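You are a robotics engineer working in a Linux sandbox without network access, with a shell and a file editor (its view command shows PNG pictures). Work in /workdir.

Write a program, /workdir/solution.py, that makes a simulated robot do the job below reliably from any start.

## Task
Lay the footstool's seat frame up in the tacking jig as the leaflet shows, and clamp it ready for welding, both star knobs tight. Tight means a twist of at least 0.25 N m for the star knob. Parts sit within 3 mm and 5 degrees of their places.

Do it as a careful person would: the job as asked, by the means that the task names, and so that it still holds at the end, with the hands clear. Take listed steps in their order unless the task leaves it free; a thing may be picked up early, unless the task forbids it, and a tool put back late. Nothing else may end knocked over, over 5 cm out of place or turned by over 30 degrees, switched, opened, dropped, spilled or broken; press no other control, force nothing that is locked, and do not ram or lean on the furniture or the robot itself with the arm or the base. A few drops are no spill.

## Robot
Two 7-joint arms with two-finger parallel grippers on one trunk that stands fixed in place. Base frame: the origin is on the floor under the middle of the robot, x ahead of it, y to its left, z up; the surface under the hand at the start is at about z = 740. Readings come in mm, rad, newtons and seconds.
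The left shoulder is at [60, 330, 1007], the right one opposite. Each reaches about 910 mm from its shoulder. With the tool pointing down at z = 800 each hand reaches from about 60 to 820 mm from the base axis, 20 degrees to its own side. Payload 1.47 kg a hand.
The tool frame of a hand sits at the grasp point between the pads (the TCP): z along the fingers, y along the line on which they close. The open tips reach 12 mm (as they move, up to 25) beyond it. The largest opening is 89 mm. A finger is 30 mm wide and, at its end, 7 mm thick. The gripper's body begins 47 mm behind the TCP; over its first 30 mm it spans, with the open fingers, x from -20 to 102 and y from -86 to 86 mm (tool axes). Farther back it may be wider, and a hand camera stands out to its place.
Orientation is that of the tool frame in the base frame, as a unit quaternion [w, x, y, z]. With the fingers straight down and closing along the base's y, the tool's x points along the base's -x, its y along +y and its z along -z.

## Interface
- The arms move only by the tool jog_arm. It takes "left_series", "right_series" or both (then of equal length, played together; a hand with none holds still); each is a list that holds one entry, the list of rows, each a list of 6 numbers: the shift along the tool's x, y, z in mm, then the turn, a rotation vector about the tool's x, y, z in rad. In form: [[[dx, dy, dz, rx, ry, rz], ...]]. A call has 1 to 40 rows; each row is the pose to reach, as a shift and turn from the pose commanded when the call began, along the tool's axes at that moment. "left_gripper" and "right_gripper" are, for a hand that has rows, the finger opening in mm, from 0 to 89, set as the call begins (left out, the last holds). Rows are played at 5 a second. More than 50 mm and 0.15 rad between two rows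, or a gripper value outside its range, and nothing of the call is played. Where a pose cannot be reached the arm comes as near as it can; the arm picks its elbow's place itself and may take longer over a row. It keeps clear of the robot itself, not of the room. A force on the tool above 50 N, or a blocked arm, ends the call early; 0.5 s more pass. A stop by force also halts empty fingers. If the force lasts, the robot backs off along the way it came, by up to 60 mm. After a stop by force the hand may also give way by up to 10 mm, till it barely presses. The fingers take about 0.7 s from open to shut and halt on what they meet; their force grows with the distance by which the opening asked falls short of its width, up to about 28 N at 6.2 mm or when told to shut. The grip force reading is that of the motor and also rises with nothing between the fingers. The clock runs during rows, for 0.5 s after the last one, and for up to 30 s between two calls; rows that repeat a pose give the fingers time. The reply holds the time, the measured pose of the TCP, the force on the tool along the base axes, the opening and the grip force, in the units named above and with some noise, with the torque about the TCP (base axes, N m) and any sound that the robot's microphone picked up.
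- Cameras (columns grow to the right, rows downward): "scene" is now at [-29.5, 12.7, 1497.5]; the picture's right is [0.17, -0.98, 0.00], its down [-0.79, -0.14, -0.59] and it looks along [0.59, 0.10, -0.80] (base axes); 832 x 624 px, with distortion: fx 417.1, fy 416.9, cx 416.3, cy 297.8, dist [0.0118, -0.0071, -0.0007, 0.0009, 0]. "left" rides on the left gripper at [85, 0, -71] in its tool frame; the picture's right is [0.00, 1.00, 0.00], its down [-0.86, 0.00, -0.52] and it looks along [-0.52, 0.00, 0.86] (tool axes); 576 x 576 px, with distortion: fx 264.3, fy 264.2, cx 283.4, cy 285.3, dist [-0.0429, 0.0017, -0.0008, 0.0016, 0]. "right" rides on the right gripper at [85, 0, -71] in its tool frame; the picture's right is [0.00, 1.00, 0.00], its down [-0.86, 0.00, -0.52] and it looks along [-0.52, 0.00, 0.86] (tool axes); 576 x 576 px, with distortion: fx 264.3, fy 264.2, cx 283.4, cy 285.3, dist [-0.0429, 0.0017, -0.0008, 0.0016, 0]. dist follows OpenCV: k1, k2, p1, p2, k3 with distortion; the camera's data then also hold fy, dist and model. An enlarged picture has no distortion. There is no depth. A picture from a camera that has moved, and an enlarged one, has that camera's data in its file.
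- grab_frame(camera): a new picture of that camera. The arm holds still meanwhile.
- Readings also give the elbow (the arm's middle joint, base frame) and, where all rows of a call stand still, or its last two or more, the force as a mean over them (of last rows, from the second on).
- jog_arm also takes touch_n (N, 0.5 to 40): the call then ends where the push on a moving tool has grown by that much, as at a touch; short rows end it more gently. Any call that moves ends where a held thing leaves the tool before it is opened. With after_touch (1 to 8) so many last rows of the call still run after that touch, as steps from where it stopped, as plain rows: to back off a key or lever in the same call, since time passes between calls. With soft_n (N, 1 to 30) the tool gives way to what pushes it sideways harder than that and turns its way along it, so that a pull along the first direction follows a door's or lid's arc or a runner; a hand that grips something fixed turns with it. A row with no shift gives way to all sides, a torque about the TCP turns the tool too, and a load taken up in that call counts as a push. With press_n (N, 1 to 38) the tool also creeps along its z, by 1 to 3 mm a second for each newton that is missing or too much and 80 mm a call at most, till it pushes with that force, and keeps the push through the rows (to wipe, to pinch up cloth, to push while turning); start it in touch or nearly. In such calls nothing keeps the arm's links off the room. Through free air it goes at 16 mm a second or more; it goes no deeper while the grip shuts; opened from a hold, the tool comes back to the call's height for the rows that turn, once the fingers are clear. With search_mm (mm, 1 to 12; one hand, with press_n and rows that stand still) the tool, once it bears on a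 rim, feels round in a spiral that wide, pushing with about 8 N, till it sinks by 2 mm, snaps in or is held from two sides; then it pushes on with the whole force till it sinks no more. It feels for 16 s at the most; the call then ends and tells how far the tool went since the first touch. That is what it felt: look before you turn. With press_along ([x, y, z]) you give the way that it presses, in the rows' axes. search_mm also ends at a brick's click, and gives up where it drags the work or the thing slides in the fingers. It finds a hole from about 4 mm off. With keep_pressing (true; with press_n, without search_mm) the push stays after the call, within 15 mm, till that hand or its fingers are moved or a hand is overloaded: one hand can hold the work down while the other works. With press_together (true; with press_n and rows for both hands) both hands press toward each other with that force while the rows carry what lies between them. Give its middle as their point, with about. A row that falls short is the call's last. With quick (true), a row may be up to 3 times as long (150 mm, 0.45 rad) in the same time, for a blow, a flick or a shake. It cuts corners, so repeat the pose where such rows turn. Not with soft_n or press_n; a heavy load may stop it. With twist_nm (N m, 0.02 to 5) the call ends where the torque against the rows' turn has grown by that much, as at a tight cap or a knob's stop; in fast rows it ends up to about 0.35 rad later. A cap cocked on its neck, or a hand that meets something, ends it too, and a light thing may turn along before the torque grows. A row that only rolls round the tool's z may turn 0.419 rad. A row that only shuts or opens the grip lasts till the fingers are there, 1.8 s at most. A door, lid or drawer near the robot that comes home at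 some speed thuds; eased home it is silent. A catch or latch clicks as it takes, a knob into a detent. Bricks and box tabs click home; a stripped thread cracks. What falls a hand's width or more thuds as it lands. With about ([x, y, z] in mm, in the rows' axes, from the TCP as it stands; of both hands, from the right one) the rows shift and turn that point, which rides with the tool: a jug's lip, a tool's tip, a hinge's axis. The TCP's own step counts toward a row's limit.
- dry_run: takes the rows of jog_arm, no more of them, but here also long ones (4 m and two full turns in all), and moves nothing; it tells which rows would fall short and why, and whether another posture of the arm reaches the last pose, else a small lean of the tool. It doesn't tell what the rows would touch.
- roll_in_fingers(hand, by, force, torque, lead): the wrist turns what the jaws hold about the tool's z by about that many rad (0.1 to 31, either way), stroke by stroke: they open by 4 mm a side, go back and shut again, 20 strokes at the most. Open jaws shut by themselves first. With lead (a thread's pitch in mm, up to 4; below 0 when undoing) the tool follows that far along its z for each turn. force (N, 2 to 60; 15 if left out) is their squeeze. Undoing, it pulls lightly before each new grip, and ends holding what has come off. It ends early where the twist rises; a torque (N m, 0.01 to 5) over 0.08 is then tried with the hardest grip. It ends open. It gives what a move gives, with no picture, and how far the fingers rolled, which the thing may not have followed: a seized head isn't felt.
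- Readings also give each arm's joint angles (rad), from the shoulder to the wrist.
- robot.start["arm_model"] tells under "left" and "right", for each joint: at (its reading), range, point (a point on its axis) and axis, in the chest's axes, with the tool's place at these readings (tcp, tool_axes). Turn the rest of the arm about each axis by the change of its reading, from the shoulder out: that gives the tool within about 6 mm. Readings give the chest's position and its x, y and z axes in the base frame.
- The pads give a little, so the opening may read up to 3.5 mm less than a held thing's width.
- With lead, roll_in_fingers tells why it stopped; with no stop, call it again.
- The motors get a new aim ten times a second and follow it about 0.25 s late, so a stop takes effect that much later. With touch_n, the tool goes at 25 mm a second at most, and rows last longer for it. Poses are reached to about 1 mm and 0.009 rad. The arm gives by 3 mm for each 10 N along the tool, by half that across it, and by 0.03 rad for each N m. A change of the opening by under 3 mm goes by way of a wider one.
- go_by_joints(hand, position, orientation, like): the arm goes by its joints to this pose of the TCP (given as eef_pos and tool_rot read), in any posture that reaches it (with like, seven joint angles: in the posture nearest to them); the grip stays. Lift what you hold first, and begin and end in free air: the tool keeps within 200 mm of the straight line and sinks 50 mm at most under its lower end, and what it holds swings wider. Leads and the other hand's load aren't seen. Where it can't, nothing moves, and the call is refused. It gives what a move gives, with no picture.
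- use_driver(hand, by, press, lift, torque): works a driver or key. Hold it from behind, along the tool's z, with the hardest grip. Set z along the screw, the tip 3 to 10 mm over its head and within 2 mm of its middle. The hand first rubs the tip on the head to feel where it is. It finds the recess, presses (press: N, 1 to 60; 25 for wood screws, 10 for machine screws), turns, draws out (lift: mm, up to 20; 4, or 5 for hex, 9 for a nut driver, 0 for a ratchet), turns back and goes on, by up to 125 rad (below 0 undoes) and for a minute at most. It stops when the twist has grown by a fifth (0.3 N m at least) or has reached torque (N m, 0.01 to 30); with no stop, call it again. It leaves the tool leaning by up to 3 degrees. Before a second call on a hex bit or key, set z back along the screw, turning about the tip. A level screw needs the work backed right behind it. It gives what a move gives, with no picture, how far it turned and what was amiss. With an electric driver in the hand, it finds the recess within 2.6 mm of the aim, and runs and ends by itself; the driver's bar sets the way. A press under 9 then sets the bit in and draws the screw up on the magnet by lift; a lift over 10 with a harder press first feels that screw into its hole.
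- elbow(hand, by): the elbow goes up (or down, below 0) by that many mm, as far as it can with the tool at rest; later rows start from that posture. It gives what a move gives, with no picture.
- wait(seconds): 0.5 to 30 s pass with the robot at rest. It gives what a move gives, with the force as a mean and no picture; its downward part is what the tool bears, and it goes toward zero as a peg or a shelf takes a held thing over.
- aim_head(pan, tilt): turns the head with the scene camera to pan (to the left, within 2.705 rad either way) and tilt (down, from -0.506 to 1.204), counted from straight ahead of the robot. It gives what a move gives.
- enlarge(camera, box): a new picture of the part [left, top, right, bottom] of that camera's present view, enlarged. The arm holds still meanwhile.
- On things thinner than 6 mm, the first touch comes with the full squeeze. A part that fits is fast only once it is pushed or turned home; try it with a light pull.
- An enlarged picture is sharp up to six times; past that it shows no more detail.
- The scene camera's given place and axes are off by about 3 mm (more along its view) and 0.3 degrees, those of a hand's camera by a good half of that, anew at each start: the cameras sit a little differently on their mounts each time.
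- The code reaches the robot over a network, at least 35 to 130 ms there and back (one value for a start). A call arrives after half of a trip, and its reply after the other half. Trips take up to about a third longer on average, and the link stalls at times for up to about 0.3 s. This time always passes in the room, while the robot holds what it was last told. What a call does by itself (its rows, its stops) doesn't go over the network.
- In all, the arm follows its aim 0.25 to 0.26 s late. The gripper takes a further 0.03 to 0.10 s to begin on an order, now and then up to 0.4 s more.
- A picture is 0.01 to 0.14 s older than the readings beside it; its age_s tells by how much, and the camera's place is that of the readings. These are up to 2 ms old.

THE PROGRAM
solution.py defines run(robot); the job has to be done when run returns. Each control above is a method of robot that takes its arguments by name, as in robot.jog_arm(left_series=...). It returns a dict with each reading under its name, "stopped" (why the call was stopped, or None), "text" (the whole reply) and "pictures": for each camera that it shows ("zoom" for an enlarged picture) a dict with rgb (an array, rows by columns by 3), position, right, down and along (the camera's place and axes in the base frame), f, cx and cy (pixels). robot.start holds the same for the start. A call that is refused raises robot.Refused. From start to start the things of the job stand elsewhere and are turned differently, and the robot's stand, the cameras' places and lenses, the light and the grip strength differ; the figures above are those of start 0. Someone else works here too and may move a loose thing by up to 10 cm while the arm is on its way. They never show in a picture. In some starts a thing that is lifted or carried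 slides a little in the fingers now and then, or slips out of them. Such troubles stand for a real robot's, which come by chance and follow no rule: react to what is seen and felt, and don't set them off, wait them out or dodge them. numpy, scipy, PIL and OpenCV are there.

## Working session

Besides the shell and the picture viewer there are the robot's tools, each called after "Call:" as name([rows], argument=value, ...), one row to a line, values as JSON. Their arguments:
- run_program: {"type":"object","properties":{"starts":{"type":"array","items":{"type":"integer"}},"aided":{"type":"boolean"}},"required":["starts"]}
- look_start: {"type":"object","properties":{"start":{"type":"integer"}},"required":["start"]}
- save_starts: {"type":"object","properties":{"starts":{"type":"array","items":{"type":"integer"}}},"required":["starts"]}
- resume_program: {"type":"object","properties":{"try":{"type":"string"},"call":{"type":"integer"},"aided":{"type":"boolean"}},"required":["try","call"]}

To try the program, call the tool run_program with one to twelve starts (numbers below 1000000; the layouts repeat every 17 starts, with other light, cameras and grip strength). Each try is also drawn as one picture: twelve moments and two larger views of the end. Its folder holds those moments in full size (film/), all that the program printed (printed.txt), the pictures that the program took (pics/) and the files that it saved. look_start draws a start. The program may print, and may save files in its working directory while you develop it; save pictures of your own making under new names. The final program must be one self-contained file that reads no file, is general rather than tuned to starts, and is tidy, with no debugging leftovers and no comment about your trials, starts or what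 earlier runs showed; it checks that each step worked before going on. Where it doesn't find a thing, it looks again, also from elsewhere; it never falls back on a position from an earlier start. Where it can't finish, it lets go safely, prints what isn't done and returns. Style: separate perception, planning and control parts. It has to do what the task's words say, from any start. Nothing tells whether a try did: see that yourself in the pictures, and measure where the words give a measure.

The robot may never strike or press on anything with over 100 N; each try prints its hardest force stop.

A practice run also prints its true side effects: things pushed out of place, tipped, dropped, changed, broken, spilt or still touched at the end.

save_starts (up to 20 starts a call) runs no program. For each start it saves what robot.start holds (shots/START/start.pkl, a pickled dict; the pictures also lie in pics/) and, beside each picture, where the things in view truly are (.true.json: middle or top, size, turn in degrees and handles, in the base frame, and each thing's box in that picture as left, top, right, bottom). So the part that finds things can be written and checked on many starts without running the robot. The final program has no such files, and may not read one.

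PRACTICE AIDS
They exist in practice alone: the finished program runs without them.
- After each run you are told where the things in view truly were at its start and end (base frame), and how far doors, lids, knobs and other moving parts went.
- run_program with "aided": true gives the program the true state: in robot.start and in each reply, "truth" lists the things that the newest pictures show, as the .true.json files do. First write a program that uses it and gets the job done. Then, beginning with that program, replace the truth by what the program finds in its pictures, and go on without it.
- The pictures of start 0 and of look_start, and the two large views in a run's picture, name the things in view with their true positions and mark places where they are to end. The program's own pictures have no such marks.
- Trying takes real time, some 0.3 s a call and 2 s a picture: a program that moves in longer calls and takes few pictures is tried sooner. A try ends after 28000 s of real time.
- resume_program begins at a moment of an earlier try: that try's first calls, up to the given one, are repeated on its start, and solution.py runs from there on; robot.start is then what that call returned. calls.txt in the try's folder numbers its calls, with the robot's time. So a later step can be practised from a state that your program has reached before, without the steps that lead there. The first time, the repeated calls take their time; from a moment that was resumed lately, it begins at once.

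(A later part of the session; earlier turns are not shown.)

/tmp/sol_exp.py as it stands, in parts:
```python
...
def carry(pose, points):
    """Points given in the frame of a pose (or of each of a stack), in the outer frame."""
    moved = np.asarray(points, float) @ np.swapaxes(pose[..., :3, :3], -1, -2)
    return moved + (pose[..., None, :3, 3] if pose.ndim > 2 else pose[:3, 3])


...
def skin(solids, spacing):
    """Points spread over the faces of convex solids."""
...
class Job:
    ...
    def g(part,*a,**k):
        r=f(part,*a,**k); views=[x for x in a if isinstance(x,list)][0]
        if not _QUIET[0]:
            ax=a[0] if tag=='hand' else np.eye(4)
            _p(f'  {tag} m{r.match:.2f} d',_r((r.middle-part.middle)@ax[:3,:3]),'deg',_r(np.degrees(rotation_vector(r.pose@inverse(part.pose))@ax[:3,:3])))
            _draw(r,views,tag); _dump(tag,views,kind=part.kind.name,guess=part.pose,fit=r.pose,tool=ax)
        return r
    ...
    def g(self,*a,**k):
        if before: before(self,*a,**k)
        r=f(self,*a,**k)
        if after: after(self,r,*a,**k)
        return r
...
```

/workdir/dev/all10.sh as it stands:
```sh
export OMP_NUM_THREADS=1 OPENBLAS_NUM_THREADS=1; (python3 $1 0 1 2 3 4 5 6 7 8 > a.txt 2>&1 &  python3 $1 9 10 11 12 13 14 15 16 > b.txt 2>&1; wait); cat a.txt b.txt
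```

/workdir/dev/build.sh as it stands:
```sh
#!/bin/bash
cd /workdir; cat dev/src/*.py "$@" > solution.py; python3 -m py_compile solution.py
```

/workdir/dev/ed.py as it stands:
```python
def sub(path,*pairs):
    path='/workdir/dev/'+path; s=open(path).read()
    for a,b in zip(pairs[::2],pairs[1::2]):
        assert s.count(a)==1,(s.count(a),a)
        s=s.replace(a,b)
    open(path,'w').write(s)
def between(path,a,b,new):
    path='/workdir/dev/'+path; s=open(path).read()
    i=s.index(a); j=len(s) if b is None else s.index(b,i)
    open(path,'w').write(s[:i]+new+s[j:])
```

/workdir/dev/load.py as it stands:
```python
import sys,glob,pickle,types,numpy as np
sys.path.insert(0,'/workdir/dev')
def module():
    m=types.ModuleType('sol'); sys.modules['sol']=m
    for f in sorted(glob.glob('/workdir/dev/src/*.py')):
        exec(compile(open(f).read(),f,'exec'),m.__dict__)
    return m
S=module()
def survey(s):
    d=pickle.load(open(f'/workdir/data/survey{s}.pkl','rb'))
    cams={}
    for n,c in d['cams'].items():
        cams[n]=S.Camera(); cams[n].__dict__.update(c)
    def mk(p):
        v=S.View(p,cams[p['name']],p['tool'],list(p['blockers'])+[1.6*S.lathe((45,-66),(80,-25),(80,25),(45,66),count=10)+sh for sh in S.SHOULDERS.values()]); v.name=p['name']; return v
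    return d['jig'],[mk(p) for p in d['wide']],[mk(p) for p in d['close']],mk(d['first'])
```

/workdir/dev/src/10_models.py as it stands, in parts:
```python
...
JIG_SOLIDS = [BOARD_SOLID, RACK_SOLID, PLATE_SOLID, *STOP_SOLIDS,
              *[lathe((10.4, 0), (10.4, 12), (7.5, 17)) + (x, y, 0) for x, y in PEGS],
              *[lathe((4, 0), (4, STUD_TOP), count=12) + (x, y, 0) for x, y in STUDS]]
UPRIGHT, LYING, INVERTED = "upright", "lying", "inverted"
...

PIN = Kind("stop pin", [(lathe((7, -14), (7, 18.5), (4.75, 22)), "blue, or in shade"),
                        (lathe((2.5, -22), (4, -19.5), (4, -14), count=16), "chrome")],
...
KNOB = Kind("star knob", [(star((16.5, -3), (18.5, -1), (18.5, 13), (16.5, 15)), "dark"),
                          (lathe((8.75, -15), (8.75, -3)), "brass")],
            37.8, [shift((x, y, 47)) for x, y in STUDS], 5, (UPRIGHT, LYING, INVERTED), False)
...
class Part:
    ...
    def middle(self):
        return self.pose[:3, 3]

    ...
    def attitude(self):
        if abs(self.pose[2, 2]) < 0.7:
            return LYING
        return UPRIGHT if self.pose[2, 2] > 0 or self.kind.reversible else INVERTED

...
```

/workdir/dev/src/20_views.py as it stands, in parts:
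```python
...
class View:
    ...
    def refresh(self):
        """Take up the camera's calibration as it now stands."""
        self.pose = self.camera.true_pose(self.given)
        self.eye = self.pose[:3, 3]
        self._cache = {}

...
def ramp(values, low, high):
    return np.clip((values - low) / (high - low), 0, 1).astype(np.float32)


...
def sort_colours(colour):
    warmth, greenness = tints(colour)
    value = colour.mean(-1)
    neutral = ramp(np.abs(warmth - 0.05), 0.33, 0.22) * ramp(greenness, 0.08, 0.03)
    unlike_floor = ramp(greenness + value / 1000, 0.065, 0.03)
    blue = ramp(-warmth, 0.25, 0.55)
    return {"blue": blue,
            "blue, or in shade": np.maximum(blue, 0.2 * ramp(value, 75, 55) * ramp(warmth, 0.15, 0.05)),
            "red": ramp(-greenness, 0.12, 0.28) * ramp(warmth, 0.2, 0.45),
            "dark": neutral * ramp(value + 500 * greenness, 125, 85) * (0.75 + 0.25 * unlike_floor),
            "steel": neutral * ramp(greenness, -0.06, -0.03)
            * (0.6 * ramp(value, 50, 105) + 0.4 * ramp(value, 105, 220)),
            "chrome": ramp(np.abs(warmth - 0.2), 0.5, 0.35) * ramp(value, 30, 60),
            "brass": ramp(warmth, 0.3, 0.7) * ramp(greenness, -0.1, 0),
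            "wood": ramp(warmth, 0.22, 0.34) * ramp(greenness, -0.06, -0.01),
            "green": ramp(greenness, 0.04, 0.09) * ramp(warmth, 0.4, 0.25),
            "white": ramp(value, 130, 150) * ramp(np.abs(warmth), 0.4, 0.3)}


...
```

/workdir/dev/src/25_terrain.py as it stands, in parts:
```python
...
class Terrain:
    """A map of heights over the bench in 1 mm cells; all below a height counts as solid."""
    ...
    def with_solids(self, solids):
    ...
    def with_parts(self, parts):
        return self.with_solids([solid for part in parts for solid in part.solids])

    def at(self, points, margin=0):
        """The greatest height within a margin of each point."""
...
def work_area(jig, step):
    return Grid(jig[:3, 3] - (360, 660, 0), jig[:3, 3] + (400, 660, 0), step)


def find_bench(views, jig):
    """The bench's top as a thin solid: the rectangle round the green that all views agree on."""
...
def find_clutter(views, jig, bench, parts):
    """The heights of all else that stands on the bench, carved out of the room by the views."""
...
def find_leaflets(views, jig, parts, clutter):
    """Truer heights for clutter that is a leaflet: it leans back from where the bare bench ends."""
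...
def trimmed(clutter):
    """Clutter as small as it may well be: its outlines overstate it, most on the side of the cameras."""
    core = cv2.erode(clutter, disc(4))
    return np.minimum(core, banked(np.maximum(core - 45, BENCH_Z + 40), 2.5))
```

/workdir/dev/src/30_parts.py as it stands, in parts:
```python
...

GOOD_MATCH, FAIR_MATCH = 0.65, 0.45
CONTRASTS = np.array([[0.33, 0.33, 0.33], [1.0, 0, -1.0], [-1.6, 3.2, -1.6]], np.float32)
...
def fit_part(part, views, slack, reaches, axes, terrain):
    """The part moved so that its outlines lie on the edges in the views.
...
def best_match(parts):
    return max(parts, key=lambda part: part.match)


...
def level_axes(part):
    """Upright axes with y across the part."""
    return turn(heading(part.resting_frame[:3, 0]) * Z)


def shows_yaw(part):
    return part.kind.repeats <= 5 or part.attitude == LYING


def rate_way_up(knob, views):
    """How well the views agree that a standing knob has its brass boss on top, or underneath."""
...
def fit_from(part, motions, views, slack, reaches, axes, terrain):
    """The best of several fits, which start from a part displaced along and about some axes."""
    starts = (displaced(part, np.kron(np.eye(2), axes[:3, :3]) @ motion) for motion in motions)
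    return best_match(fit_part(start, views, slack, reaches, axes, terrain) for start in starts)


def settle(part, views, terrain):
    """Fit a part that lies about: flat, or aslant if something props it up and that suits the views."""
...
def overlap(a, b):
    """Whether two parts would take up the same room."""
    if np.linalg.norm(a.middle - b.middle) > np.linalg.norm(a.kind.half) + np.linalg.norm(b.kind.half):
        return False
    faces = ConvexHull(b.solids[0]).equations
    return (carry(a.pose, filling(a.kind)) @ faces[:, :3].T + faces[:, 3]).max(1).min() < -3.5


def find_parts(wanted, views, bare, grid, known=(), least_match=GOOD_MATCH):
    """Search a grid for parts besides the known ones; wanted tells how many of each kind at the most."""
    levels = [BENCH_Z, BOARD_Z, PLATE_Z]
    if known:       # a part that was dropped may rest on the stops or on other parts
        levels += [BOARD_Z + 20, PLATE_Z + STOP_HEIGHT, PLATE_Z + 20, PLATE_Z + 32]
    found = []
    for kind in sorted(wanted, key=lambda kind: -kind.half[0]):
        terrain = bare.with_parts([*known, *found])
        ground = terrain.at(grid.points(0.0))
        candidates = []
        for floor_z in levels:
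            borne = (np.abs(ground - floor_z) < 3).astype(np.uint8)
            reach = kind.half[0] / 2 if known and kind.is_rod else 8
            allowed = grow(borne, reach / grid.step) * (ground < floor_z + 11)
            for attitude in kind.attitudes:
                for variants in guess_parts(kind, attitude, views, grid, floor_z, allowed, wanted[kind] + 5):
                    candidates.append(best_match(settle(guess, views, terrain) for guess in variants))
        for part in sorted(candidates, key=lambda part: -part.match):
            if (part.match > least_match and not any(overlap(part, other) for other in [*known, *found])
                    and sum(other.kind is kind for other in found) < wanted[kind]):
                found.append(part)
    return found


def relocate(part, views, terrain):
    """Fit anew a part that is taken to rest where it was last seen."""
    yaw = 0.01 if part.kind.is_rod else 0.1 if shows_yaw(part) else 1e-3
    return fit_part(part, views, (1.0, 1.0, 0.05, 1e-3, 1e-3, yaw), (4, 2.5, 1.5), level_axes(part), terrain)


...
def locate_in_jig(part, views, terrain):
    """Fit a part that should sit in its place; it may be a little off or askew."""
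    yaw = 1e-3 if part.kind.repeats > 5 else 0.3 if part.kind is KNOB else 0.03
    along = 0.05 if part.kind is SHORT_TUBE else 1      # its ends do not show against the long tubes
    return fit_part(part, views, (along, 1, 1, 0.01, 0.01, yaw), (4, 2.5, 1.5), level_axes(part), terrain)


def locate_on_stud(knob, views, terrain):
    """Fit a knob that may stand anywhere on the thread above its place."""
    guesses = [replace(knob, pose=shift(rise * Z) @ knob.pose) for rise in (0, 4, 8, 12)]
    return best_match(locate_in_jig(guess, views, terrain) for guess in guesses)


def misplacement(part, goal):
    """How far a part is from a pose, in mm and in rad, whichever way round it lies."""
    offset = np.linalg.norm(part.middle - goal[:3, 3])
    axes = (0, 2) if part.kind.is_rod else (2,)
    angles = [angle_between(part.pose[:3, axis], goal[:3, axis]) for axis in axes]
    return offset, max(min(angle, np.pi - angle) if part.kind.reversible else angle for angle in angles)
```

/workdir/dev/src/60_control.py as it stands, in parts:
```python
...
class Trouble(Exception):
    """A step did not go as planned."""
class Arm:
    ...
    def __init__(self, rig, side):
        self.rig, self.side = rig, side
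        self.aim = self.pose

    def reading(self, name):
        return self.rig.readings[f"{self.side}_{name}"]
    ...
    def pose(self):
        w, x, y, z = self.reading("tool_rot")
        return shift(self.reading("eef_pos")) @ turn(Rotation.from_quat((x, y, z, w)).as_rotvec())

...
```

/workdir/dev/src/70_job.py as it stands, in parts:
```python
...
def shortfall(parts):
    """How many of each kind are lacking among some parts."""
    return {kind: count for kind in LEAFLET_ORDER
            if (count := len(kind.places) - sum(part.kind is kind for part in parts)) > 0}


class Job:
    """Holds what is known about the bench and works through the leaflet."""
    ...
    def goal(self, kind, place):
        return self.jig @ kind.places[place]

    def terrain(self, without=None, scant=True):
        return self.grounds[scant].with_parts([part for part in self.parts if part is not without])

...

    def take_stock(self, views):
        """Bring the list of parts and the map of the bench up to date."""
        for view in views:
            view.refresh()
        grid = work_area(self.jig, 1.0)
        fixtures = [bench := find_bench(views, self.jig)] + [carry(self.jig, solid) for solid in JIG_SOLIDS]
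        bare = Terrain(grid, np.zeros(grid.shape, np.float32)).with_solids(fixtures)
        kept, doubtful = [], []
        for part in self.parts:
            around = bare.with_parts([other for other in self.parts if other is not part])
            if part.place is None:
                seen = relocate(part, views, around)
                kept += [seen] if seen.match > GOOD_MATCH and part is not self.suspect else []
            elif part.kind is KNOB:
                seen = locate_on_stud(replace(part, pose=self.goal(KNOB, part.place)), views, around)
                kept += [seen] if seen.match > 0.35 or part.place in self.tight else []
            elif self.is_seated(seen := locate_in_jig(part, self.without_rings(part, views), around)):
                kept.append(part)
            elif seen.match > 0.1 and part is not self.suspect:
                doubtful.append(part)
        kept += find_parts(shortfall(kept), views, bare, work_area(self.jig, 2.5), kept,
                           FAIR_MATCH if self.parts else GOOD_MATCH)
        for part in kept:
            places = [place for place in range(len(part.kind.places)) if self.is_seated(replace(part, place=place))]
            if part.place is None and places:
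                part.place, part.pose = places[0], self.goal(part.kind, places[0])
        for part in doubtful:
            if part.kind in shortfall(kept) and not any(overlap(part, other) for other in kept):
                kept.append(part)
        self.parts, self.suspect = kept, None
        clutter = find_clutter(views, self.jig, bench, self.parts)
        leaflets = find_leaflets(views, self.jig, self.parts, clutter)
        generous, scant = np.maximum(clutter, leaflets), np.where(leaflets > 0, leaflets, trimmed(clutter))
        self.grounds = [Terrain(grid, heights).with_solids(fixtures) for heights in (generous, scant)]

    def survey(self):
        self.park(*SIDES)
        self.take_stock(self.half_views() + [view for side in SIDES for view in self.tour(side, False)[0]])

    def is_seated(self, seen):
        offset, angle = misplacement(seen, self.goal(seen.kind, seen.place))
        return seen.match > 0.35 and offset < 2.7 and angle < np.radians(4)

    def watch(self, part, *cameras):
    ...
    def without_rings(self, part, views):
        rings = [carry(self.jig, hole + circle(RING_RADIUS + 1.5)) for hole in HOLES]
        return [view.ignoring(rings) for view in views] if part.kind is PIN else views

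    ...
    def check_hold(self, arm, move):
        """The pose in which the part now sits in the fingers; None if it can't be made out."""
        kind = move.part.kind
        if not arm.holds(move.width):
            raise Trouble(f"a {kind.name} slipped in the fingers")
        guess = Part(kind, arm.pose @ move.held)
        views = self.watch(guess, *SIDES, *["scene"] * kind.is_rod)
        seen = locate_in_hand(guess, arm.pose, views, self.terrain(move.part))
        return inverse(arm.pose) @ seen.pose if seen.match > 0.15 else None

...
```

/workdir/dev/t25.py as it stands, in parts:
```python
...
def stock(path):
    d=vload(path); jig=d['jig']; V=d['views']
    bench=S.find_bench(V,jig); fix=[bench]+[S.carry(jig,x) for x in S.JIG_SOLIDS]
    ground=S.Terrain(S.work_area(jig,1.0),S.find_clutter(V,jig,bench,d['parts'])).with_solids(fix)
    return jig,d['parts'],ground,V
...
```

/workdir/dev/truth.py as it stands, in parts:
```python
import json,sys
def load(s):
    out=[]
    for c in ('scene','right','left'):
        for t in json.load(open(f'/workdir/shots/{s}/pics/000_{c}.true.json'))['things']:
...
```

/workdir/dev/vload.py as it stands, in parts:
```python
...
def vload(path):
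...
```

```bash
cd /workdir/dev && python3 - <<'E'
from ed import *
sub('src/20_views.py',
'''    blue = ramp(-warmth, 0.25, 0.55)
    return {"blue": blue,
            "blue, or in shade": np.maximum(blue, 0.2 * ramp(value, 75, 55) * ramp(warmth, 0.15, 0.05)),
''','''    shaded = ramp(value, 75, 55) * ramp(warmth, 0.15, 0.05)      # blue looks black between the fingers
    return {"blue": np.maximum(ramp(-warmth, 0.25, 0.55), 0.2 * shaded),
''')
sub('src/10_models.py','"blue, or in shade"','"blue"')
sub('src/60_control.py',
'''        self.aim = self.pose
        return abs(reply["fingers rolled"]), "torque asked for" in (reply["stopped"] or "")
''','''        self.aim, stopped = self.pose, reply["stopped"] or ""
        if "nothing" in stopped:
            raise Trouble("the knob has left the fingers")
        return abs(reply.get("fingers rolled") or 0.0), "torque asked for" in stopped
''')
sub('src/30_parts.py',
'''def find_parts(wanted, views, bare, grid, known=(), least_match=GOOD_MATCH):
    """Search a grid for parts besides the known ones; wanted tells how many of each kind at the most."""
''','''def find_parts(wanted, views, bare, grid, known=(), convincing=lambda part: part.match > GOOD_MATCH):
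    """Search a grid for parts besides the known ones; wanted tells how many of each kind at the most."""
''',
'''            if (part.match > least_match and not any''','''            if (convincing(part) and not any''',
'''GOOD_MATCH, FAIR_MATCH = 0.65, 0.45''','''GOOD_MATCH, FAIR_MATCH, FAINT_MATCH = 0.65, 0.45, 0.3''')
between('src/70_job.py','    def take_stock(','    def survey(','''    def take_stock(self, views):
        """Bring the list of parts and the map of the bench up to date."""
        for view in views:
            view.refresh()
        grid = work_area(self.jig, 1.0)
        fixtures = [bench := find_bench(views, self.jig)] + [carry(self.jig, solid) for solid in JIG_SOLIDS]
        bare = Terrain(grid, np.zeros(grid.shape, np.float32)).with_solids(fixtures)
        kept, doubtful = self.review(views, bare)
        found = find_parts(shortfall(kept), views, bare, work_area(self.jig, 2.5), kept, self.is_convincing)
        sure = [part for part in found if part.match > GOOD_MATCH]
        for part in sure + doubtful + [part for part in found if part not in sure]:
            if part.kind in shortfall(kept) and not any(overlap(part, other) for other in kept):
                kept.append(part)
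        for part in kept:
            places = [place for place in range(len(part.kind.places)) if self.is_seated(replace(part, place=place))]
            if part.place is None and places:
                part.place, part.pose = places[0], self.goal(part.kind, places[0])
        self.parts, self.suspect = kept, None
        clutter = find_clutter(views, self.jig, bench, self.parts)
        leaflets = find_leaflets(views, self.jig, self.parts, clutter)
        generous, scant = np.maximum(clutter, leaflets), np.where(leaflets > 0, leaflets, trimmed(clutter))
        self.grounds = [Terrain(grid, heights).with_solids(fixtures) for heights in (generous, scant)]

    def review(self, views, bare):
        """The known parts that the views show where they were, and placed ones that they leave in doubt."""
        kept, doubtful = [], []
        for part in self.parts:
            around = bare.with_parts([other for other in self.parts if other is not part])
            if part.place is None:
                seen = relocate(part, views, around)
                kept += [seen] if seen.match > GOOD_MATCH and part is not self.suspect else []
            elif part.kind is KNOB:
                seen = locate_on_stud(replace(part, pose=self.goal(KNOB, part.place)), views, around)
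                kept += [seen] if seen.match > 0.35 or part.place in self.tight else []
            elif self.is_seated(seen := locate_in_jig(part, self.without_rings(part, views), around)):
                kept.append(part)
            elif seen.match > 0.1 and part is not self.suspect:
                doubtful.append(part)
        return kept, doubtful

    def is_convincing(self, part):
        """A fair match will do for a part that went astray, except where clutter stands, which may picture it."""
        astray = self.parts and self.grounds and self.grounds[-1].at(part.middle) < part.middle[2] + 40
        return part.match > (FAIR_MATCH if astray else GOOD_MATCH)

''')
sub('src/70_job.py',
'''        offset, angle = misplacement(seen, self.goal(seen.kind, seen.place))
        return seen.match > 0.35 and offset < 2.7 and angle < np.radians(4)
''','''        goal = self.goal(seen.kind, seen.place)
        goal[2, 3] = np.clip(seen.middle[2], goal[2, 3] - 2, goal[2, 3])      # it can't truly sit too low
        offset, angle = misplacement(seen, goal)
        return seen.match > FAINT_MATCH and offset < 2.7 and angle < np.radians(4)
''',
'''if seen.match > 0.15 else None''','''if seen.match > FAINT_MATCH else None''')
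E
cat > t38.py <<'E'
from vload import *
import glob,time,re
from multiprocessing import Pool
def one(dn):
    job=S.Job(None); out=[]
    log=open(dn+'/log.txt').read()
    for f in sorted(glob.glob(dn+'/*stock.pkl')):
        d=vload(f); job.jig=d['jig']; job.parts=d['parts']; old=list(job.parts); t=time.time()
        n=int(f[-13:-10]); job.tight={p.place for p in old if p.kind is S.KNOB and p.place is not None} if log.split(f'[{n} ')[0].count('torque asked')==2 else set()
        job.take_stock(d['views'])
        was=re.search(rf'\[{n} \d+\] STOCK (\d+) placed (\d+)',log).groups()
        now=(str(len(job.parts)),str(sum(p.place is not None for p in job.parts)))
        new=[f"{p.kind.name} {p.middle.round().astype(int)} {p.attitude[:2]} {p.match:.2f}" for p in job.parts if p.place is None and (p.match<.66 or old and not any(o.kind is p.kind and np.linalg.norm(o.middle-p.middle)<2 for o in old))]
        if was!=now or now[0]!='19' or any(float(x[-4:])<.7 for x in new) or time.time()-t>25: out.append(f'{f[14:-10]} {was} {now} {time.time()-t:.0f}s {new}')
    return out
if __name__=='__main__':
    for o in Pool(2).imap(one,sorted(glob.glob(sys.argv[1]))):
        for l in o: print(l,flush=True)
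E
cd /workdir && bash dev/build.sh && cd dev && export OMP_NUM_THREADS=1 OPENBLAS_NUM_THREADS=1 && time python3 t38.py '/workdir/runs/02[01]_*'
```

```text
020_start54/v508 ('19', '18') ('19', '18') 10s ['star knob [ 991 -547  752] ly 0.49']
020_start54/v534 ('18', '18') ('19', '18') 11s ['star knob [585   9 777] ly 0.49']
020_start54/v560 ('18', '18') ('19', '18') 11s ['star knob [581  10 775] ly 0.50']
020_start54/v586 ('19', '18') ('19', '18') 10s ['star knob [598   7 781] ly 0.59']
020_start54/v612 ('18', '18') ('19', '18') 10s ['star knob [585   8 790] ly 0.45']
020_start54/v638 ('18', '18') ('19', '18') 10s ['star knob [582  10 776] ly 0.49']
020_start59/v529 ('18', '12') ('18', '12') 6s []
020_start59/v565 ('18', '12') ('18', '12') 5s ['leg socket [627 -91 762] ly 0.89']
020_start59/v651 ('19', '14') ('19', '14') 5s ['leg socket [836  39 761] up 0.47']
020_start59/v676 ('18', '14') ('18', '14') 5s []
020_start61/v046 ('18', '0') ('19', '0') 15s []
021_start66/v048 ('18', '0') ('19', '0') 15s []
021_start66/v224 ('18', '7') ('19', '7') 4s ['short tube [317 395 750] up 0.66']
021_start66/v250 ('18', '7') ('19', '7') 5s ['short tube [317 395 750] up 0.66']
021_start66/v276 ('18', '7') ('19', '7') 5s ['short tube [317 395 750] up 0.73']
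021_start66/v302 ('18', '7') ('19', '7') 4s ['short tube [317 395 750] up 0.66']
021_start66/v328 ('18', '7') ('19', '7') 4s ['short tube [317 395 750] up 0.69']
021_start66/v354 ('18', '7') ('19', '7') 5s ['short tube [317 395 750] up 0.72']
021_start66/v380 ('18', '7') ('19', '7') 4s ['short tube [317 395 750] up 0.66']
021_start68/v315 ('19', '9') ('19', '9') 14s ['thin tube [ 522 -247  757] up 1.00', 'star knob [492 324 765] up 0.65']
021_start68/v604 ('18', '18') ('19', '18') 11s ['star knob [619 111 789] ly 0.75']
021_start73/v455 ('19', '18') ('19', '19') 1s []
021_start74/v048 ('18', '0') ('19', '0') 14s []
real	6m3.282s
user	11m42.533s
sys	0m1.524s
```

```bash
cd /workdir/dev && time bash all10.sh t10.py | cut -c1-170
```

```text
0 19 12s n19 std [0.24 0.28 0.21] worst short tube 0.84 thin [1.0, 0.99, 0.92] d 0.5 
1 19 15s n19 std [0.34 0.29 0.29] worst star knob 0.81 thin [1.0, 1.0, 1.0] d 0.2 
2 19 14s n19 std [0.38 0.37 0.35] worst leg socket 0.85 thin [0.99, 0.98, 0.98] d 0.5 
3 19 16s n19 std [0.64 0.35 0.38] worst star knob 0.87 thin [1.0, 0.99, 0.99] d 0.6 
4 19 16s n19 std [0.54 0.47 0.19] worst leg socket 0.84 thin [1.0, 1.0, 0.97] d 1.0 
   BAD thin tube [223.0, -387.0, 747.0] t0 [-0.1  1.5  0.5]
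5 19 14s n19 std [0.16 0.18 0.26] worst leg socket 0.92 thin [1.0, 1.0, 0.98] d 0.3 
6 19 13s n19 std [0.6  0.24 0.2 ] worst leg socket 0.74 thin [1.0, 0.99, 0.99] d 0.4 
7 19 13s n19 std [0.21 0.22 0.3 ] worst leg socket 0.81 thin [1.0, 1.0, 0.95] d 0.4 
8 19 12s n19 std [0.45 0.32 0.21] worst star knob 0.88 thin [1.0, 1.0, 1.0] d 0.6 
9 19 13s n19 std [0.3  0.31 0.29] worst star knob 0.90 thin [1.0, 0.99, 0.95] d 0.4 
10 19 13s n19 std [0.13 0.2  0.21] worst leg socket 0.83 thin [1.0, 1.0, 0.99] d 0.9 
11 19 15s n19 std [0.45 0.25 0.2 ] worst clamp bar 0.72 thin [1.0, 1.0, 0.99] d 8.6 
   BAD red clamp bar [792.0, -315.0, 754.0] t5 [ 0.9  2.8 -8. ]
12 19 14s n19 std [0.21 0.18 0.23] worst leg socket 0.87 thin [1.0, 0.99, 0.99] d 0.2 
13 19 16s n19 std [0.2  0.35 0.2 ] worst leg socket 0.89 thin [1.0, 1.0, 0.99] d 0.9 
14 19 13s n19 std [0.33 0.3  0.22] worst leg socket 0.87 thin [1.0, 1.0, 0.99] d 0.4 
15 19 14s n19 std [0.3  0.2  0.22] worst short tube 0.82 thin [1.0, 1.0, 1.0] d 0.6 
16 19 13s n19 std [0.42 0.21 0.21] worst leg socket 0.92 thin [1.0, 1.0, 1.0] d 0.5 
real	2m6.372s
user	3m53.756s
sys	0m1.838s
```

```bash
cd /workdir/dev && python3 - <<'E'
from ed import *
between('src/30_parts.py','def settle(','@functools.cache\ndef filling','''def settle(part, views, terrain):
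    """Fit a part that lies about: flat, or aslant if something props it up and that suits the views."""
    kind, axes = part.kind, level_axes(part)
    yaw = 0.2 if shows_yaw(part) else 1e-3
    slack = (5, 5, 0.05, 1e-3, 1e-3, yaw)
    best = flat = fit_part(part, views, slack, (6, 4, 2.5, 1.5), axes, terrain)
    if kind is KNOB and part.attitude != LYING:
        flat.match *= 0.5 + 0.5 * rate_way_up(flat, views)
    if kind.is_rod and 0.25 < flat.match < 0.75:      # it may have caught on the edge of a shadow
        motions = [(0, aside, 0, 0, 0, 0) for aside in (0, -3.5, 3.5, -7, 7)]
        best = best_match([flat, fit_from(part, motions, views, slack, (3, 2.5, 2, 1.5), axes, terrain)])
    propped = np.ptp(terrain.at(carry(flat.pose, skin([kind.corners], 8.0)), 3)) > 3
    if 0.2 < flat.match < 0.93 and propped and (kind.is_rod or part.attitude == LYING):
        pitches = [0] if kind.is_rod or flat.match > 0.75 else [0, -0.5, 0.5]
        motions = [(0, 0, 8 * abs(pitch), 0, pitch, 0) for pitch in pitches]
        slack = (5, 5, 4, 0.3 if kind is KNOB else 1e-3, 0.15, yaw)
        aslant = fit_from(flat, motions, views, slack, (6, 4, 3, 2, 1.5), axes, terrain)
        if aslant.match > best.match + 0.06:
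            return aslant
    return best


''')
E
cd /workdir && bash dev/build.sh && cd dev && python3 t10.py 11 | cut -c1-170; cat > t39.py <<'E'
from load import *
jig,wide,close,first=survey(11)
bench=S.find_bench(wide,jig); g=S.work_area(jig,1.0)
ter=S.Terrain(g,np.zeros(g.shape,np.float32)).with_solids([bench]+[S.carry(jig,x) for x in S.JIG_SOLIDS])
found=S.find_parts({k:len(k.places) for k in (S.LONG_TUBE,S.SHORT_TUBE,S.THIN_TUBE,S.BAR)},wide,ter,S.work_area(jig,2.5))
print(jig[:3,3])
for p in found: print(p.kind.name,p.middle.round(1),p.pose[:3,0].round(2),round(p.match,2))
E
python3 t39.py; python3 truth.py 11 | head -20
```

```text
11 19 13s n19 std [0.44 0.26 0.19] worst star knob 0.79 thin [1.0, 1.0, 0.99] d 0.8 
[640.12468268  -9.88250131 766.26474826]
long tube [ 605.  -214.7  759.9] [ 1. -0. -0.] 0.99
long tube [605.3 195.1 760. ] [ 1. -0. -0.] 0.99
clamp bar [718.5 363.2 756. ] [ 0.38  0.92 -0.  ] 1.0
clamp bar [ 792.5 -315.2  754. ] [-0.98  0.19  0.09] 0.97
short tube [521.4 248.2 760. ] [ 1. -0. -0.] 0.99
short tube [689.5 247.9 760. ] [ 1. -0. -0.] 0.99
thin tube [ 688.9 -267.8  757.5] [-1.  0. -0.] 1.0
thin tube [442.2  41.5 757.5] [ 0.38  0.93 -0.  ] 1.0
thin tube [ 668.  -403.8  757.5] [-0.02  1.   -0.  ] 0.99
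start 11 bluepin 433,426,762 y-57 | bluepin 501,99,772 y-112 | bluepin 412,221,762 y41 | bluepin 420,175,762 y-179 | longtub 605,195,760 y0 | longtub 605,-215,760 y0 | redbar 718,363,756 y67 | redbar 792,-315,754 y169 t5 | rounsoc 802,-415,761 y111 | rounsoc 711,-404,771 y-33 | rounsoc 515,-309,771 y18 | shortub 521,248,760 y0 | shortub 689,248,760 y0 | thintub 668,-404,757 y91 | thintub 689,-268,757 y0 | thintub 442,41,757 y68
```

```bash
cd /workdir && cat > dev/lint.py <<'E'
import ast,collections,re
src=open('/workdir/solution.py').read(); tree=ast.parse(src)
uses=collections.Counter()
for n in ast.walk(tree):
    if isinstance(n,ast.Name) and isinstance(n.ctx,ast.Load): uses[n.id]+=1
    if isinstance(n,ast.Attribute) and isinstance(n.ctx,ast.Load): uses[n.attr]+=1
for n in ast.walk(tree):
    if isinstance(n,(ast.FunctionDef,ast.ClassDef)) and not uses[n.name] and not n.name.startswith('__') and n.name!='run': print('unused def',n.name)
    if isinstance(n,(ast.Import,ast.ImportFrom)):
        for a in n.names:
            if not uses[a.asname or a.name]: print('unused import',a.name)
    if isinstance(n,ast.FunctionDef):
        loads={m.id for m in ast.walk(n) if isinstance(m,ast.Name) and isinstance(m.ctx,ast.Load)}
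        for m in ast.walk(n):
            if isinstance(m,ast.Name) and isinstance(m.ctx,ast.Store) and m.id not in loads and m.id!='_': print('unused local',n.name,m.id)
        for a in n.args.args:
            if a.arg not in loads and a.arg!='self': print('unused arg',n.name,a.arg)
for n in tree.body:
    if isinstance(n,ast.Assign):
        for m in ast.walk(n.targets[0]):
            if isinstance(m,ast.Name) and not uses[m.id]: print('unused const',m.id)
for i,l in enumerate(src.split('\n')):
    if len(l)>110: print(i+1,len(l),l.strip()[:60])
    if l!=l.rstrip(): print('trailing',i+1)
print(len(src.split('\n')),'lines; triple blank:',len(re.findall(r'\n\n\n\n',src)))
E
python3 dev/lint.py; sed -n 110,168p dev/src/20_views.py; sed -n 198,290p dev/src/20_views.py; cat dev/src/40_kin.py; cat dev/build.sh
```

```text
unused def on_plane
780 115 return replace(part, pose=shift(part.middle + motion[:3]) @ 
1278 111 return (np.vstack([tools, turn(np.pi * Z) @ tools]), np.tile
1341 120 flats = (spin(Z, np.radians([[90], [270]])) @ DOWNWARD @ spi
1345 112 aslant = shift(radius) @ np.vstack([fingertips(Y, SLIDE_LEAN
1403 111 cost[np.isinf(cost) & (np.abs(path - start) < (0.3, 0.3, 0.3
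1582 112 elif part.attitude != INVERTED and (move := self.move(part, 
1607 112 by_heading = {round(heading(way[1].pose[:3, 0] if part.kind.
1646 111 """A move that goes on from a hold which has changed: to the
1777 111 """Lower a held part; while it catches higher over its seat 
1799 111 """Roll the knob between the jaws along its thread; returns 
1953 112 """Wide views of one half of the board from a hand's camera;
1978 111 tools = viewing_poses(hole, sign * yaw + np.linspace(-0.4, 0
1987 115 return [self.rig.look("scene", carry(self.jig, box_corners((
2034 116 places = [place for place in range(len(part.kind.places)) if
2061 114 """A fair match will do for a part that went astray, except 
2156 112 """Lower the held part into its place, a knob as far as it g
2302 lines; triple blank: 1
        return sample(image, self.project(points), outside)

    def level(self, image, grid, z):
        """An image as it would be if all that it shows lay flat on a grid at height z."""
        plane = np.column_stack([grid.step * Y, grid.step * X, np.r_[grid.low, z] - self.eye])
        lens = np.array([[self.focal, 0, self.centre[0]], [0, self.focal, self.centre[1]], [0, 0, 1]])
        return cv2.warpPerspective(image, lens @ self.pose[:3, :3].T @ plane, grid.shape[::-1],
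                                   flags=cv2.INTER_LINEAR | cv2.WARP_INVERSE_MAP)


def sample(image, pixels, outside=0):
    pixels = np.clip(pixels, -1e4, 1e4).astype(np.float32)
    return cv2.remap(image, pixels[..., 0], pixels[..., 1], cv2.INTER_LINEAR,
                     borderMode=cv2.BORDER_CONSTANT, borderValue=(outside,) * 4)


def disc(radius):
    span = np.arange(-int(radius), int(radius) + 1)
    return (np.hypot(*np.meshgrid(span, span)) <= radius + 0.3).astype(np.uint8)


def grow(image, radius):
    return cv2.dilate(image, disc(radius)) if radius >= 1 else image


class Grid:
    """A level raster; rows run along the base's x and columns along its y."""

    def __init__(self, low, high, step):
        self.low, self.step = np.array(low[:2], float), step
        self.shape = tuple(np.round((np.array(high[:2]) - self.low) / step).astype(int) + 1)

    def points(self, z):
        cells = np.moveaxis(np.indices(self.shape), 0, -1)
        return np.dstack([self.low + cells * self.step, np.broadcast_to(z, self.shape)])

    def cells(self, points):
        return (np.asarray(points)[..., :2] - self.low) / self.step

    def place(self, cell):
        return self.low + np.asarray(cell) * self.step

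    def footprint(self, corners):
        """The cells under a convex solid."""
        mask = np.zeros(self.shape, np.uint8)
        outline = cv2.convexHull(self.cells(corners)[:, ::-1].astype(np.float32))
        return cv2.fillConvexPoly(mask, np.round(outline * 8).astype(np.int32), 1, shift=3)


def ramp(values, low, high):
    return np.clip((values - low) / (high - low), 0, 1).astype(np.float32)


def tints(colour):
    """Warmth (red against blue) and greenness of each pixel, whatever its brightness."""
    red, green, blue = np.moveaxis(np.log(colour + 8), -1, 0)
    return red - blue, green - (red + blue) / 2


        on_stops = sum(patch.footprint(carry(turned, stop)) for stop in STOP_SOLIDS).clip(0, 1)
        between = patch.footprint(carry(turned, PLATE_SOLID)) * (1 - grow(on_stops, 2))
        score = (mean_under(yellow, on_stops) - mean_under(yellow, between)) \
            * mean_under(grey, between)
        cell = np.unravel_index(score.argmax(), score.shape)
        if score[cell] > best[0]:
            best = (score[cell], shift((*grid.place(cell), PLATE_Z)) @ turned)
    return best[1] if best[0] > 0.25 else None


def mean_under(image, stencil):
    """The image's mean under a stencil, for every place of the stencil's middle."""
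    kernel = stencil.astype(np.float32) / max(stencil.sum(), 1)
    return cv2.filter2D(image, -1, kernel, borderType=cv2.BORDER_CONSTANT)


def find_ring(view, near):
    """The pixel at the middle of the blue ring round a hole that lies near a point; or None."""
    grid = Grid(near - 24, near + 24, 0.2)
    points = grid.points(near[2])
    blueness = cv2.GaussianBlur(-tints(view.sample(view.colour, points))[0], (0, 0), 1.5)
    plain, blue = np.median(blueness), np.percentile(blueness, 96)
    if blue - plain < 0.3:
        return None
    mask = (blueness > (plain + blue) / 2) & (view.sample(view.free, points) > 0)
    outlines = cv2.findContours(mask.astype(np.uint8), cv2.RETR_EXTERNAL, cv2.CHAIN_APPROX_NONE)[0]
    if not outlines:
        return None
    rim = grid.place(max(outlines, key=len)[:, 0, ::-1]) - near[:2]
    middle = np.linalg.lstsq(np.c_[2 * rim, np.ones(len(rim))], (rim ** 2).sum(1), rcond=None)[0][:2]
    radii = np.linalg.norm(rim - middle, axis=1)
    if radii.std() > 0.3 or abs(radii.mean() - RING_RADIUS) > 1.0:
        return None
    return view.project(near + (*middle, 0))


def balance_colours(camera, views, jig):
    """Set a camera's gains so that the bare middle of the steel plate comes out grey."""
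    patch = carry(jig, Grid((-20, -50), (20, 50), 2.0).points(0.0))
    seen = [view.sample(view.rgb, patch)[view.sample(view.free, patch) > 0] for view in views]
    grey = np.median(np.vstack(seen), axis=0)
    camera.gains = (grey.mean() / grey).astype(np.float32)


def fit_base_error(camera, views):
    """Find the part of a hand camera's error that stays put in the base frame as the hand turns."""
    def misfit(x):
        camera.base_error = x[:6]
        mount = HAND_CAMERA @ shift(x[6:9]) @ turn(x[9:])
        gaps = np.array([inverse(view.tool @ mount) @ camera.true_pose(view.given) for view in views])
        return np.r_[gaps[:, :3, 3].ravel() / 0.15, rotation_vector(gaps).ravel() / 0.0008,
                     x / np.tile(np.repeat((2.0, 0.004), 3), 2)]

    camera.base_error = least_squares(misfit, np.zeros(12), x_scale="jac").x[:6]


def calibrate(views, jig):
    """Fit the jig's pose and the cameras' mounts to the rings that the views show.

    Returns the jig's pose and the misfit in mm; None for a camera that saw too few rings.
    """
    cameras = list({id(view.camera): view.camera for view in views}.values())
    sightings = [(view, hole, pixel) for view in views for hole in HOLES
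                 if (pixel := find_ring(view, carry(jig, hole))) is not None]
    if any(sum(view.camera is camera for view, _, _ in sightings) < 3 for camera in cameras):
        return None
    spread = np.concatenate([np.repeat((2.0, 0.004), 3) * (1 if any(
        view.camera is camera and view.tool is not None for view in views) else 2)
        for camera in cameras])

    def apply(x):
        for camera, error in zip(cameras, x[4:].reshape(-1, 6)):
            camera.mount_error = error
        for view in views:
            view.refresh()
        return shift(x[:3]) @ jig @ turn(x[3] * Z)

    def misfit(x):
        pose = apply(x)
        errors = [(view.project(carry(pose, hole)) - pixel) / view.pixels_per_mm(carry(pose, hole))
                  for view, hole, pixel in sightings]
        return np.r_[np.ravel(errors) / 0.2, x[4:] / spread, x[2] / 1.0]

    fit = least_squares(misfit, np.zeros(4 + len(spread)), x_scale="jac", loss="soft_l1", f_scale=2)
    return apply(fit.x), 0.2 * np.std(fit.fun[:2 * len(sightings)])


# =============================================================================
# Planning: the arms' reach
# =============================================================================

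UPPER_ARM, FOREARM = np.hypot(52.5, 293.0), np.hypot(77.5, 342.5)
FOREARM_BEND = np.arctan2(77.5, 342.5)
UPPER_ARM_BEND = np.arctan2(52.5, 293.0)
WRIST_OFFSET, WRIST_TO_TCP = 76.0, 246.8
HAND_SPINE = np.array([(0, 0, 0), (85, 0, -85), (0, 0, -120), (0, 0, -WRIST_TO_TCP)])


def solve_arm(side, tools):
    """Joint angles with the elbow up for a stack of tool poses; also the wrists and forearms."""
    axis = tools[:, :3, 2]
    flange = tools[:, :3, 3] - WRIST_TO_TCP * axis - SHOULDERS[side]
    forward = unit(flange)
    for _ in range(10):
        wrist = flange - WRIST_OFFSET * unit(forward - axis * np.sum(forward * axis, -1, keepdims=True))
        distance = np.linalg.norm(wrist, axis=-1)
        span = np.clip(distance, 100, UPPER_ARM + FOREARM - 1e-6)
        pan, rise = heading(wrist), np.arcsin(wrist[:, 2] / distance)
        lower = rise - FOREARM_BEND - np.arccos(
            (FOREARM ** 2 + span ** 2 - UPPER_ARM ** 2) / (2 * FOREARM * span))
        forward = np.c_[np.cos(pan) * np.cos(lower), np.sin(pan) * np.cos(lower), np.sin(lower)]
    upper = rise + UPPER_ARM_BEND + np.arccos(
        (UPPER_ARM ** 2 + span ** 2 - FOREARM ** 2) / (2 * UPPER_ARM * span))
    across = np.c_[-np.sin(pan), np.cos(pan), np.zeros_like(pan)]
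    forearm = np.stack([np.cross(across, forward), across, forward], axis=1)
    hand = forearm @ tools[:, :3, :3] * (-1, -1, 1)
    flip = -SIDES[side]
    joints = np.c_[flip * pan, np.pi / 2 - upper, np.zeros_like(pan), upper - lower,
                   flip * np.arctan2(hand[:, 1, 2], hand[:, 0, 2]),
                   np.arccos(np.clip(hand[:, 2, 2], -1, 1)),
                   flip * np.arctan2(hand[:, 2, 1], -hand[:, 2, 0])]
    return joints, wrist + SHOULDERS[side], forward


def clearances(side, tools, wrists):
    """How far a hand stays from its own arm's column, from the other's, and from the other, parked hand."""
    spine = np.concatenate([carry(tools, HAND_SPINE), wrists[:, None]], axis=1)
    own, other = (np.linalg.norm(spine[..., :2] - SHOULDERS[side][:2] * (1, sign), axis=2).min(1)
                  for sign in (1, -1))
    parked = carry(parking_pose(side), HAND_SPINE) * (1, -1, 1)
    return own, other, np.linalg.norm(spine[:, :, None] - parked, axis=3).min((1, 2))


def strain(side, tools):
    """How awkward each tool pose is for an arm: 0 when easy, infinite when out of reach."""
    joints, wrists, _ = solve_arm(side, tools.reshape(-1, 4, 4))
    distance = np.linalg.norm(wrists - SHOULDERS[side], axis=1)
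    own, other, parked = clearances(side, tools.reshape(-1, 4, 4), wrists)
    zones = ((distance, 605, 641), (-distance, -270, -200), (joints[:, 3], 2.75, 3.05),
             (np.abs(joints[:, 4]), 1.6, 2.5), (-joints[:, 5], -0.55, -0.28),
             (joints[:, 5], 2.3, 2.7), (np.abs(joints[:, 6]), 2.0, 2.8), (joints[:, 0], 1.2, 1.6),
             (-own, -200, -155), (-other, -270, -205), (-parked, -250, -180))    # (value, easy, limit)
    cost = np.zeros(len(joints))
    for value, easy, limit in zones:
        excess = np.maximum(value - easy, 0) / (limit - easy)
        cost += np.where(excess > 1, np.inf, excess ** 2)
    return cost.reshape(tools.shape[:-2])


def lean_and_yaw(side, tool):
    """Split a tool's orientation into a lean from the vertical and a yaw that the wrist can wind to."""
    axis = tool[:3, 2]
    lean = unit(np.cross(-Z, axis)) * angle_between(-Z, axis)
    outward = heading(tool[:3, 3] - WRIST_TO_TCP * axis - SHOULDERS[side])
    return lean, outward + wrap(heading((turn(-lean) @ tool)[:3, 0]) - outward)


def glide(side, start, end, step):
    """Tool poses from start (left out) to end, no more than a step apart, easing in and out."""
    (lean0, yaw0), (lean1, yaw1) = lean_and_yaw(side, start), lean_and_yaw(side, end)
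    travel = end[:3, 3] - start[:3, 3]
    turning = np.linalg.norm(lean1 - lean0) + abs(yaw1 - yaw0)
    count = max(1, int(np.ceil(max(np.linalg.norm(travel) / step, turning / 0.14))))
    speeds = np.ones(count) if count < 3 else np.r_[0.5, np.ones(count - 1), 0.5]
    share = np.cumsum(speeds)[:, None] / speeds.sum()
    return shift(start[:3, 3] + share * travel) @ turn(lean0 + share * (lean1 - lean0)) \
        @ spin(Z, yaw0 + share[:, 0] * (yaw1 - yaw0)) @ DOWNWARD


def viewing_poses(target, yaws, tilts, distances, raises=(0.25,)):
    """Tool poses whose camera sees a target at some distance, a little above the picture's middle."""
    yaw, tilt, distance, up = np.array(list(itertools.product(yaws, tilts, distances, raises))).T
    sight = np.c_[np.zeros_like(up), -np.sin(up), np.cos(up)] * distance[:, None]
    tools = spin(Z, yaw) @ DOWNWARD @ spin(Y, tilt)
    tools[:, :3, 3] = target - (tools @ HAND_CAMERA @ shift(sight))[:, :3, 3]
    return tools


def overview_pose(side, target, yaw, tilt, distance):
    """A reachable pose, high over the bench, that comes near the wished view of a target; or None."""
    yaws, tilts = yaw + np.linspace(-0.6, 0.6, 7), tilt + np.linspace(-0.45, 0.6, 8)
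    tools = viewing_poses(target, yaws, tilts, [distance], (0.1, 0.2, 0.3))
    wish = np.array([abs(a - yaw) + abs(b - tilt) + abs(c - 0.2) for a, b, c in
                     itertools.product(yaws, tilts, (0.1, 0.2, 0.3))])
    cost = wish + 0.5 * strain(side, tools) + np.where(tools[:, 2, 3] < BENCH_Z + 170, np.inf, 0)
    return tools[cost.argmin()] if np.isfinite(cost.min()) else None


@functools.cache
def parking_pose(side):
    """Off to the side, where the arm hides nothing from the head and its camera has the jig in view."""
    return viewing_poses(np.array([600.0, 0.0, 800.0]), [1.9 * SIDES[side]], [-0.8], [680], (0.15,))[0]
#!/bin/bash
cd /workdir; cat dev/src/*.py "$@" > solution.py; python3 -m py_compile solution.py
```

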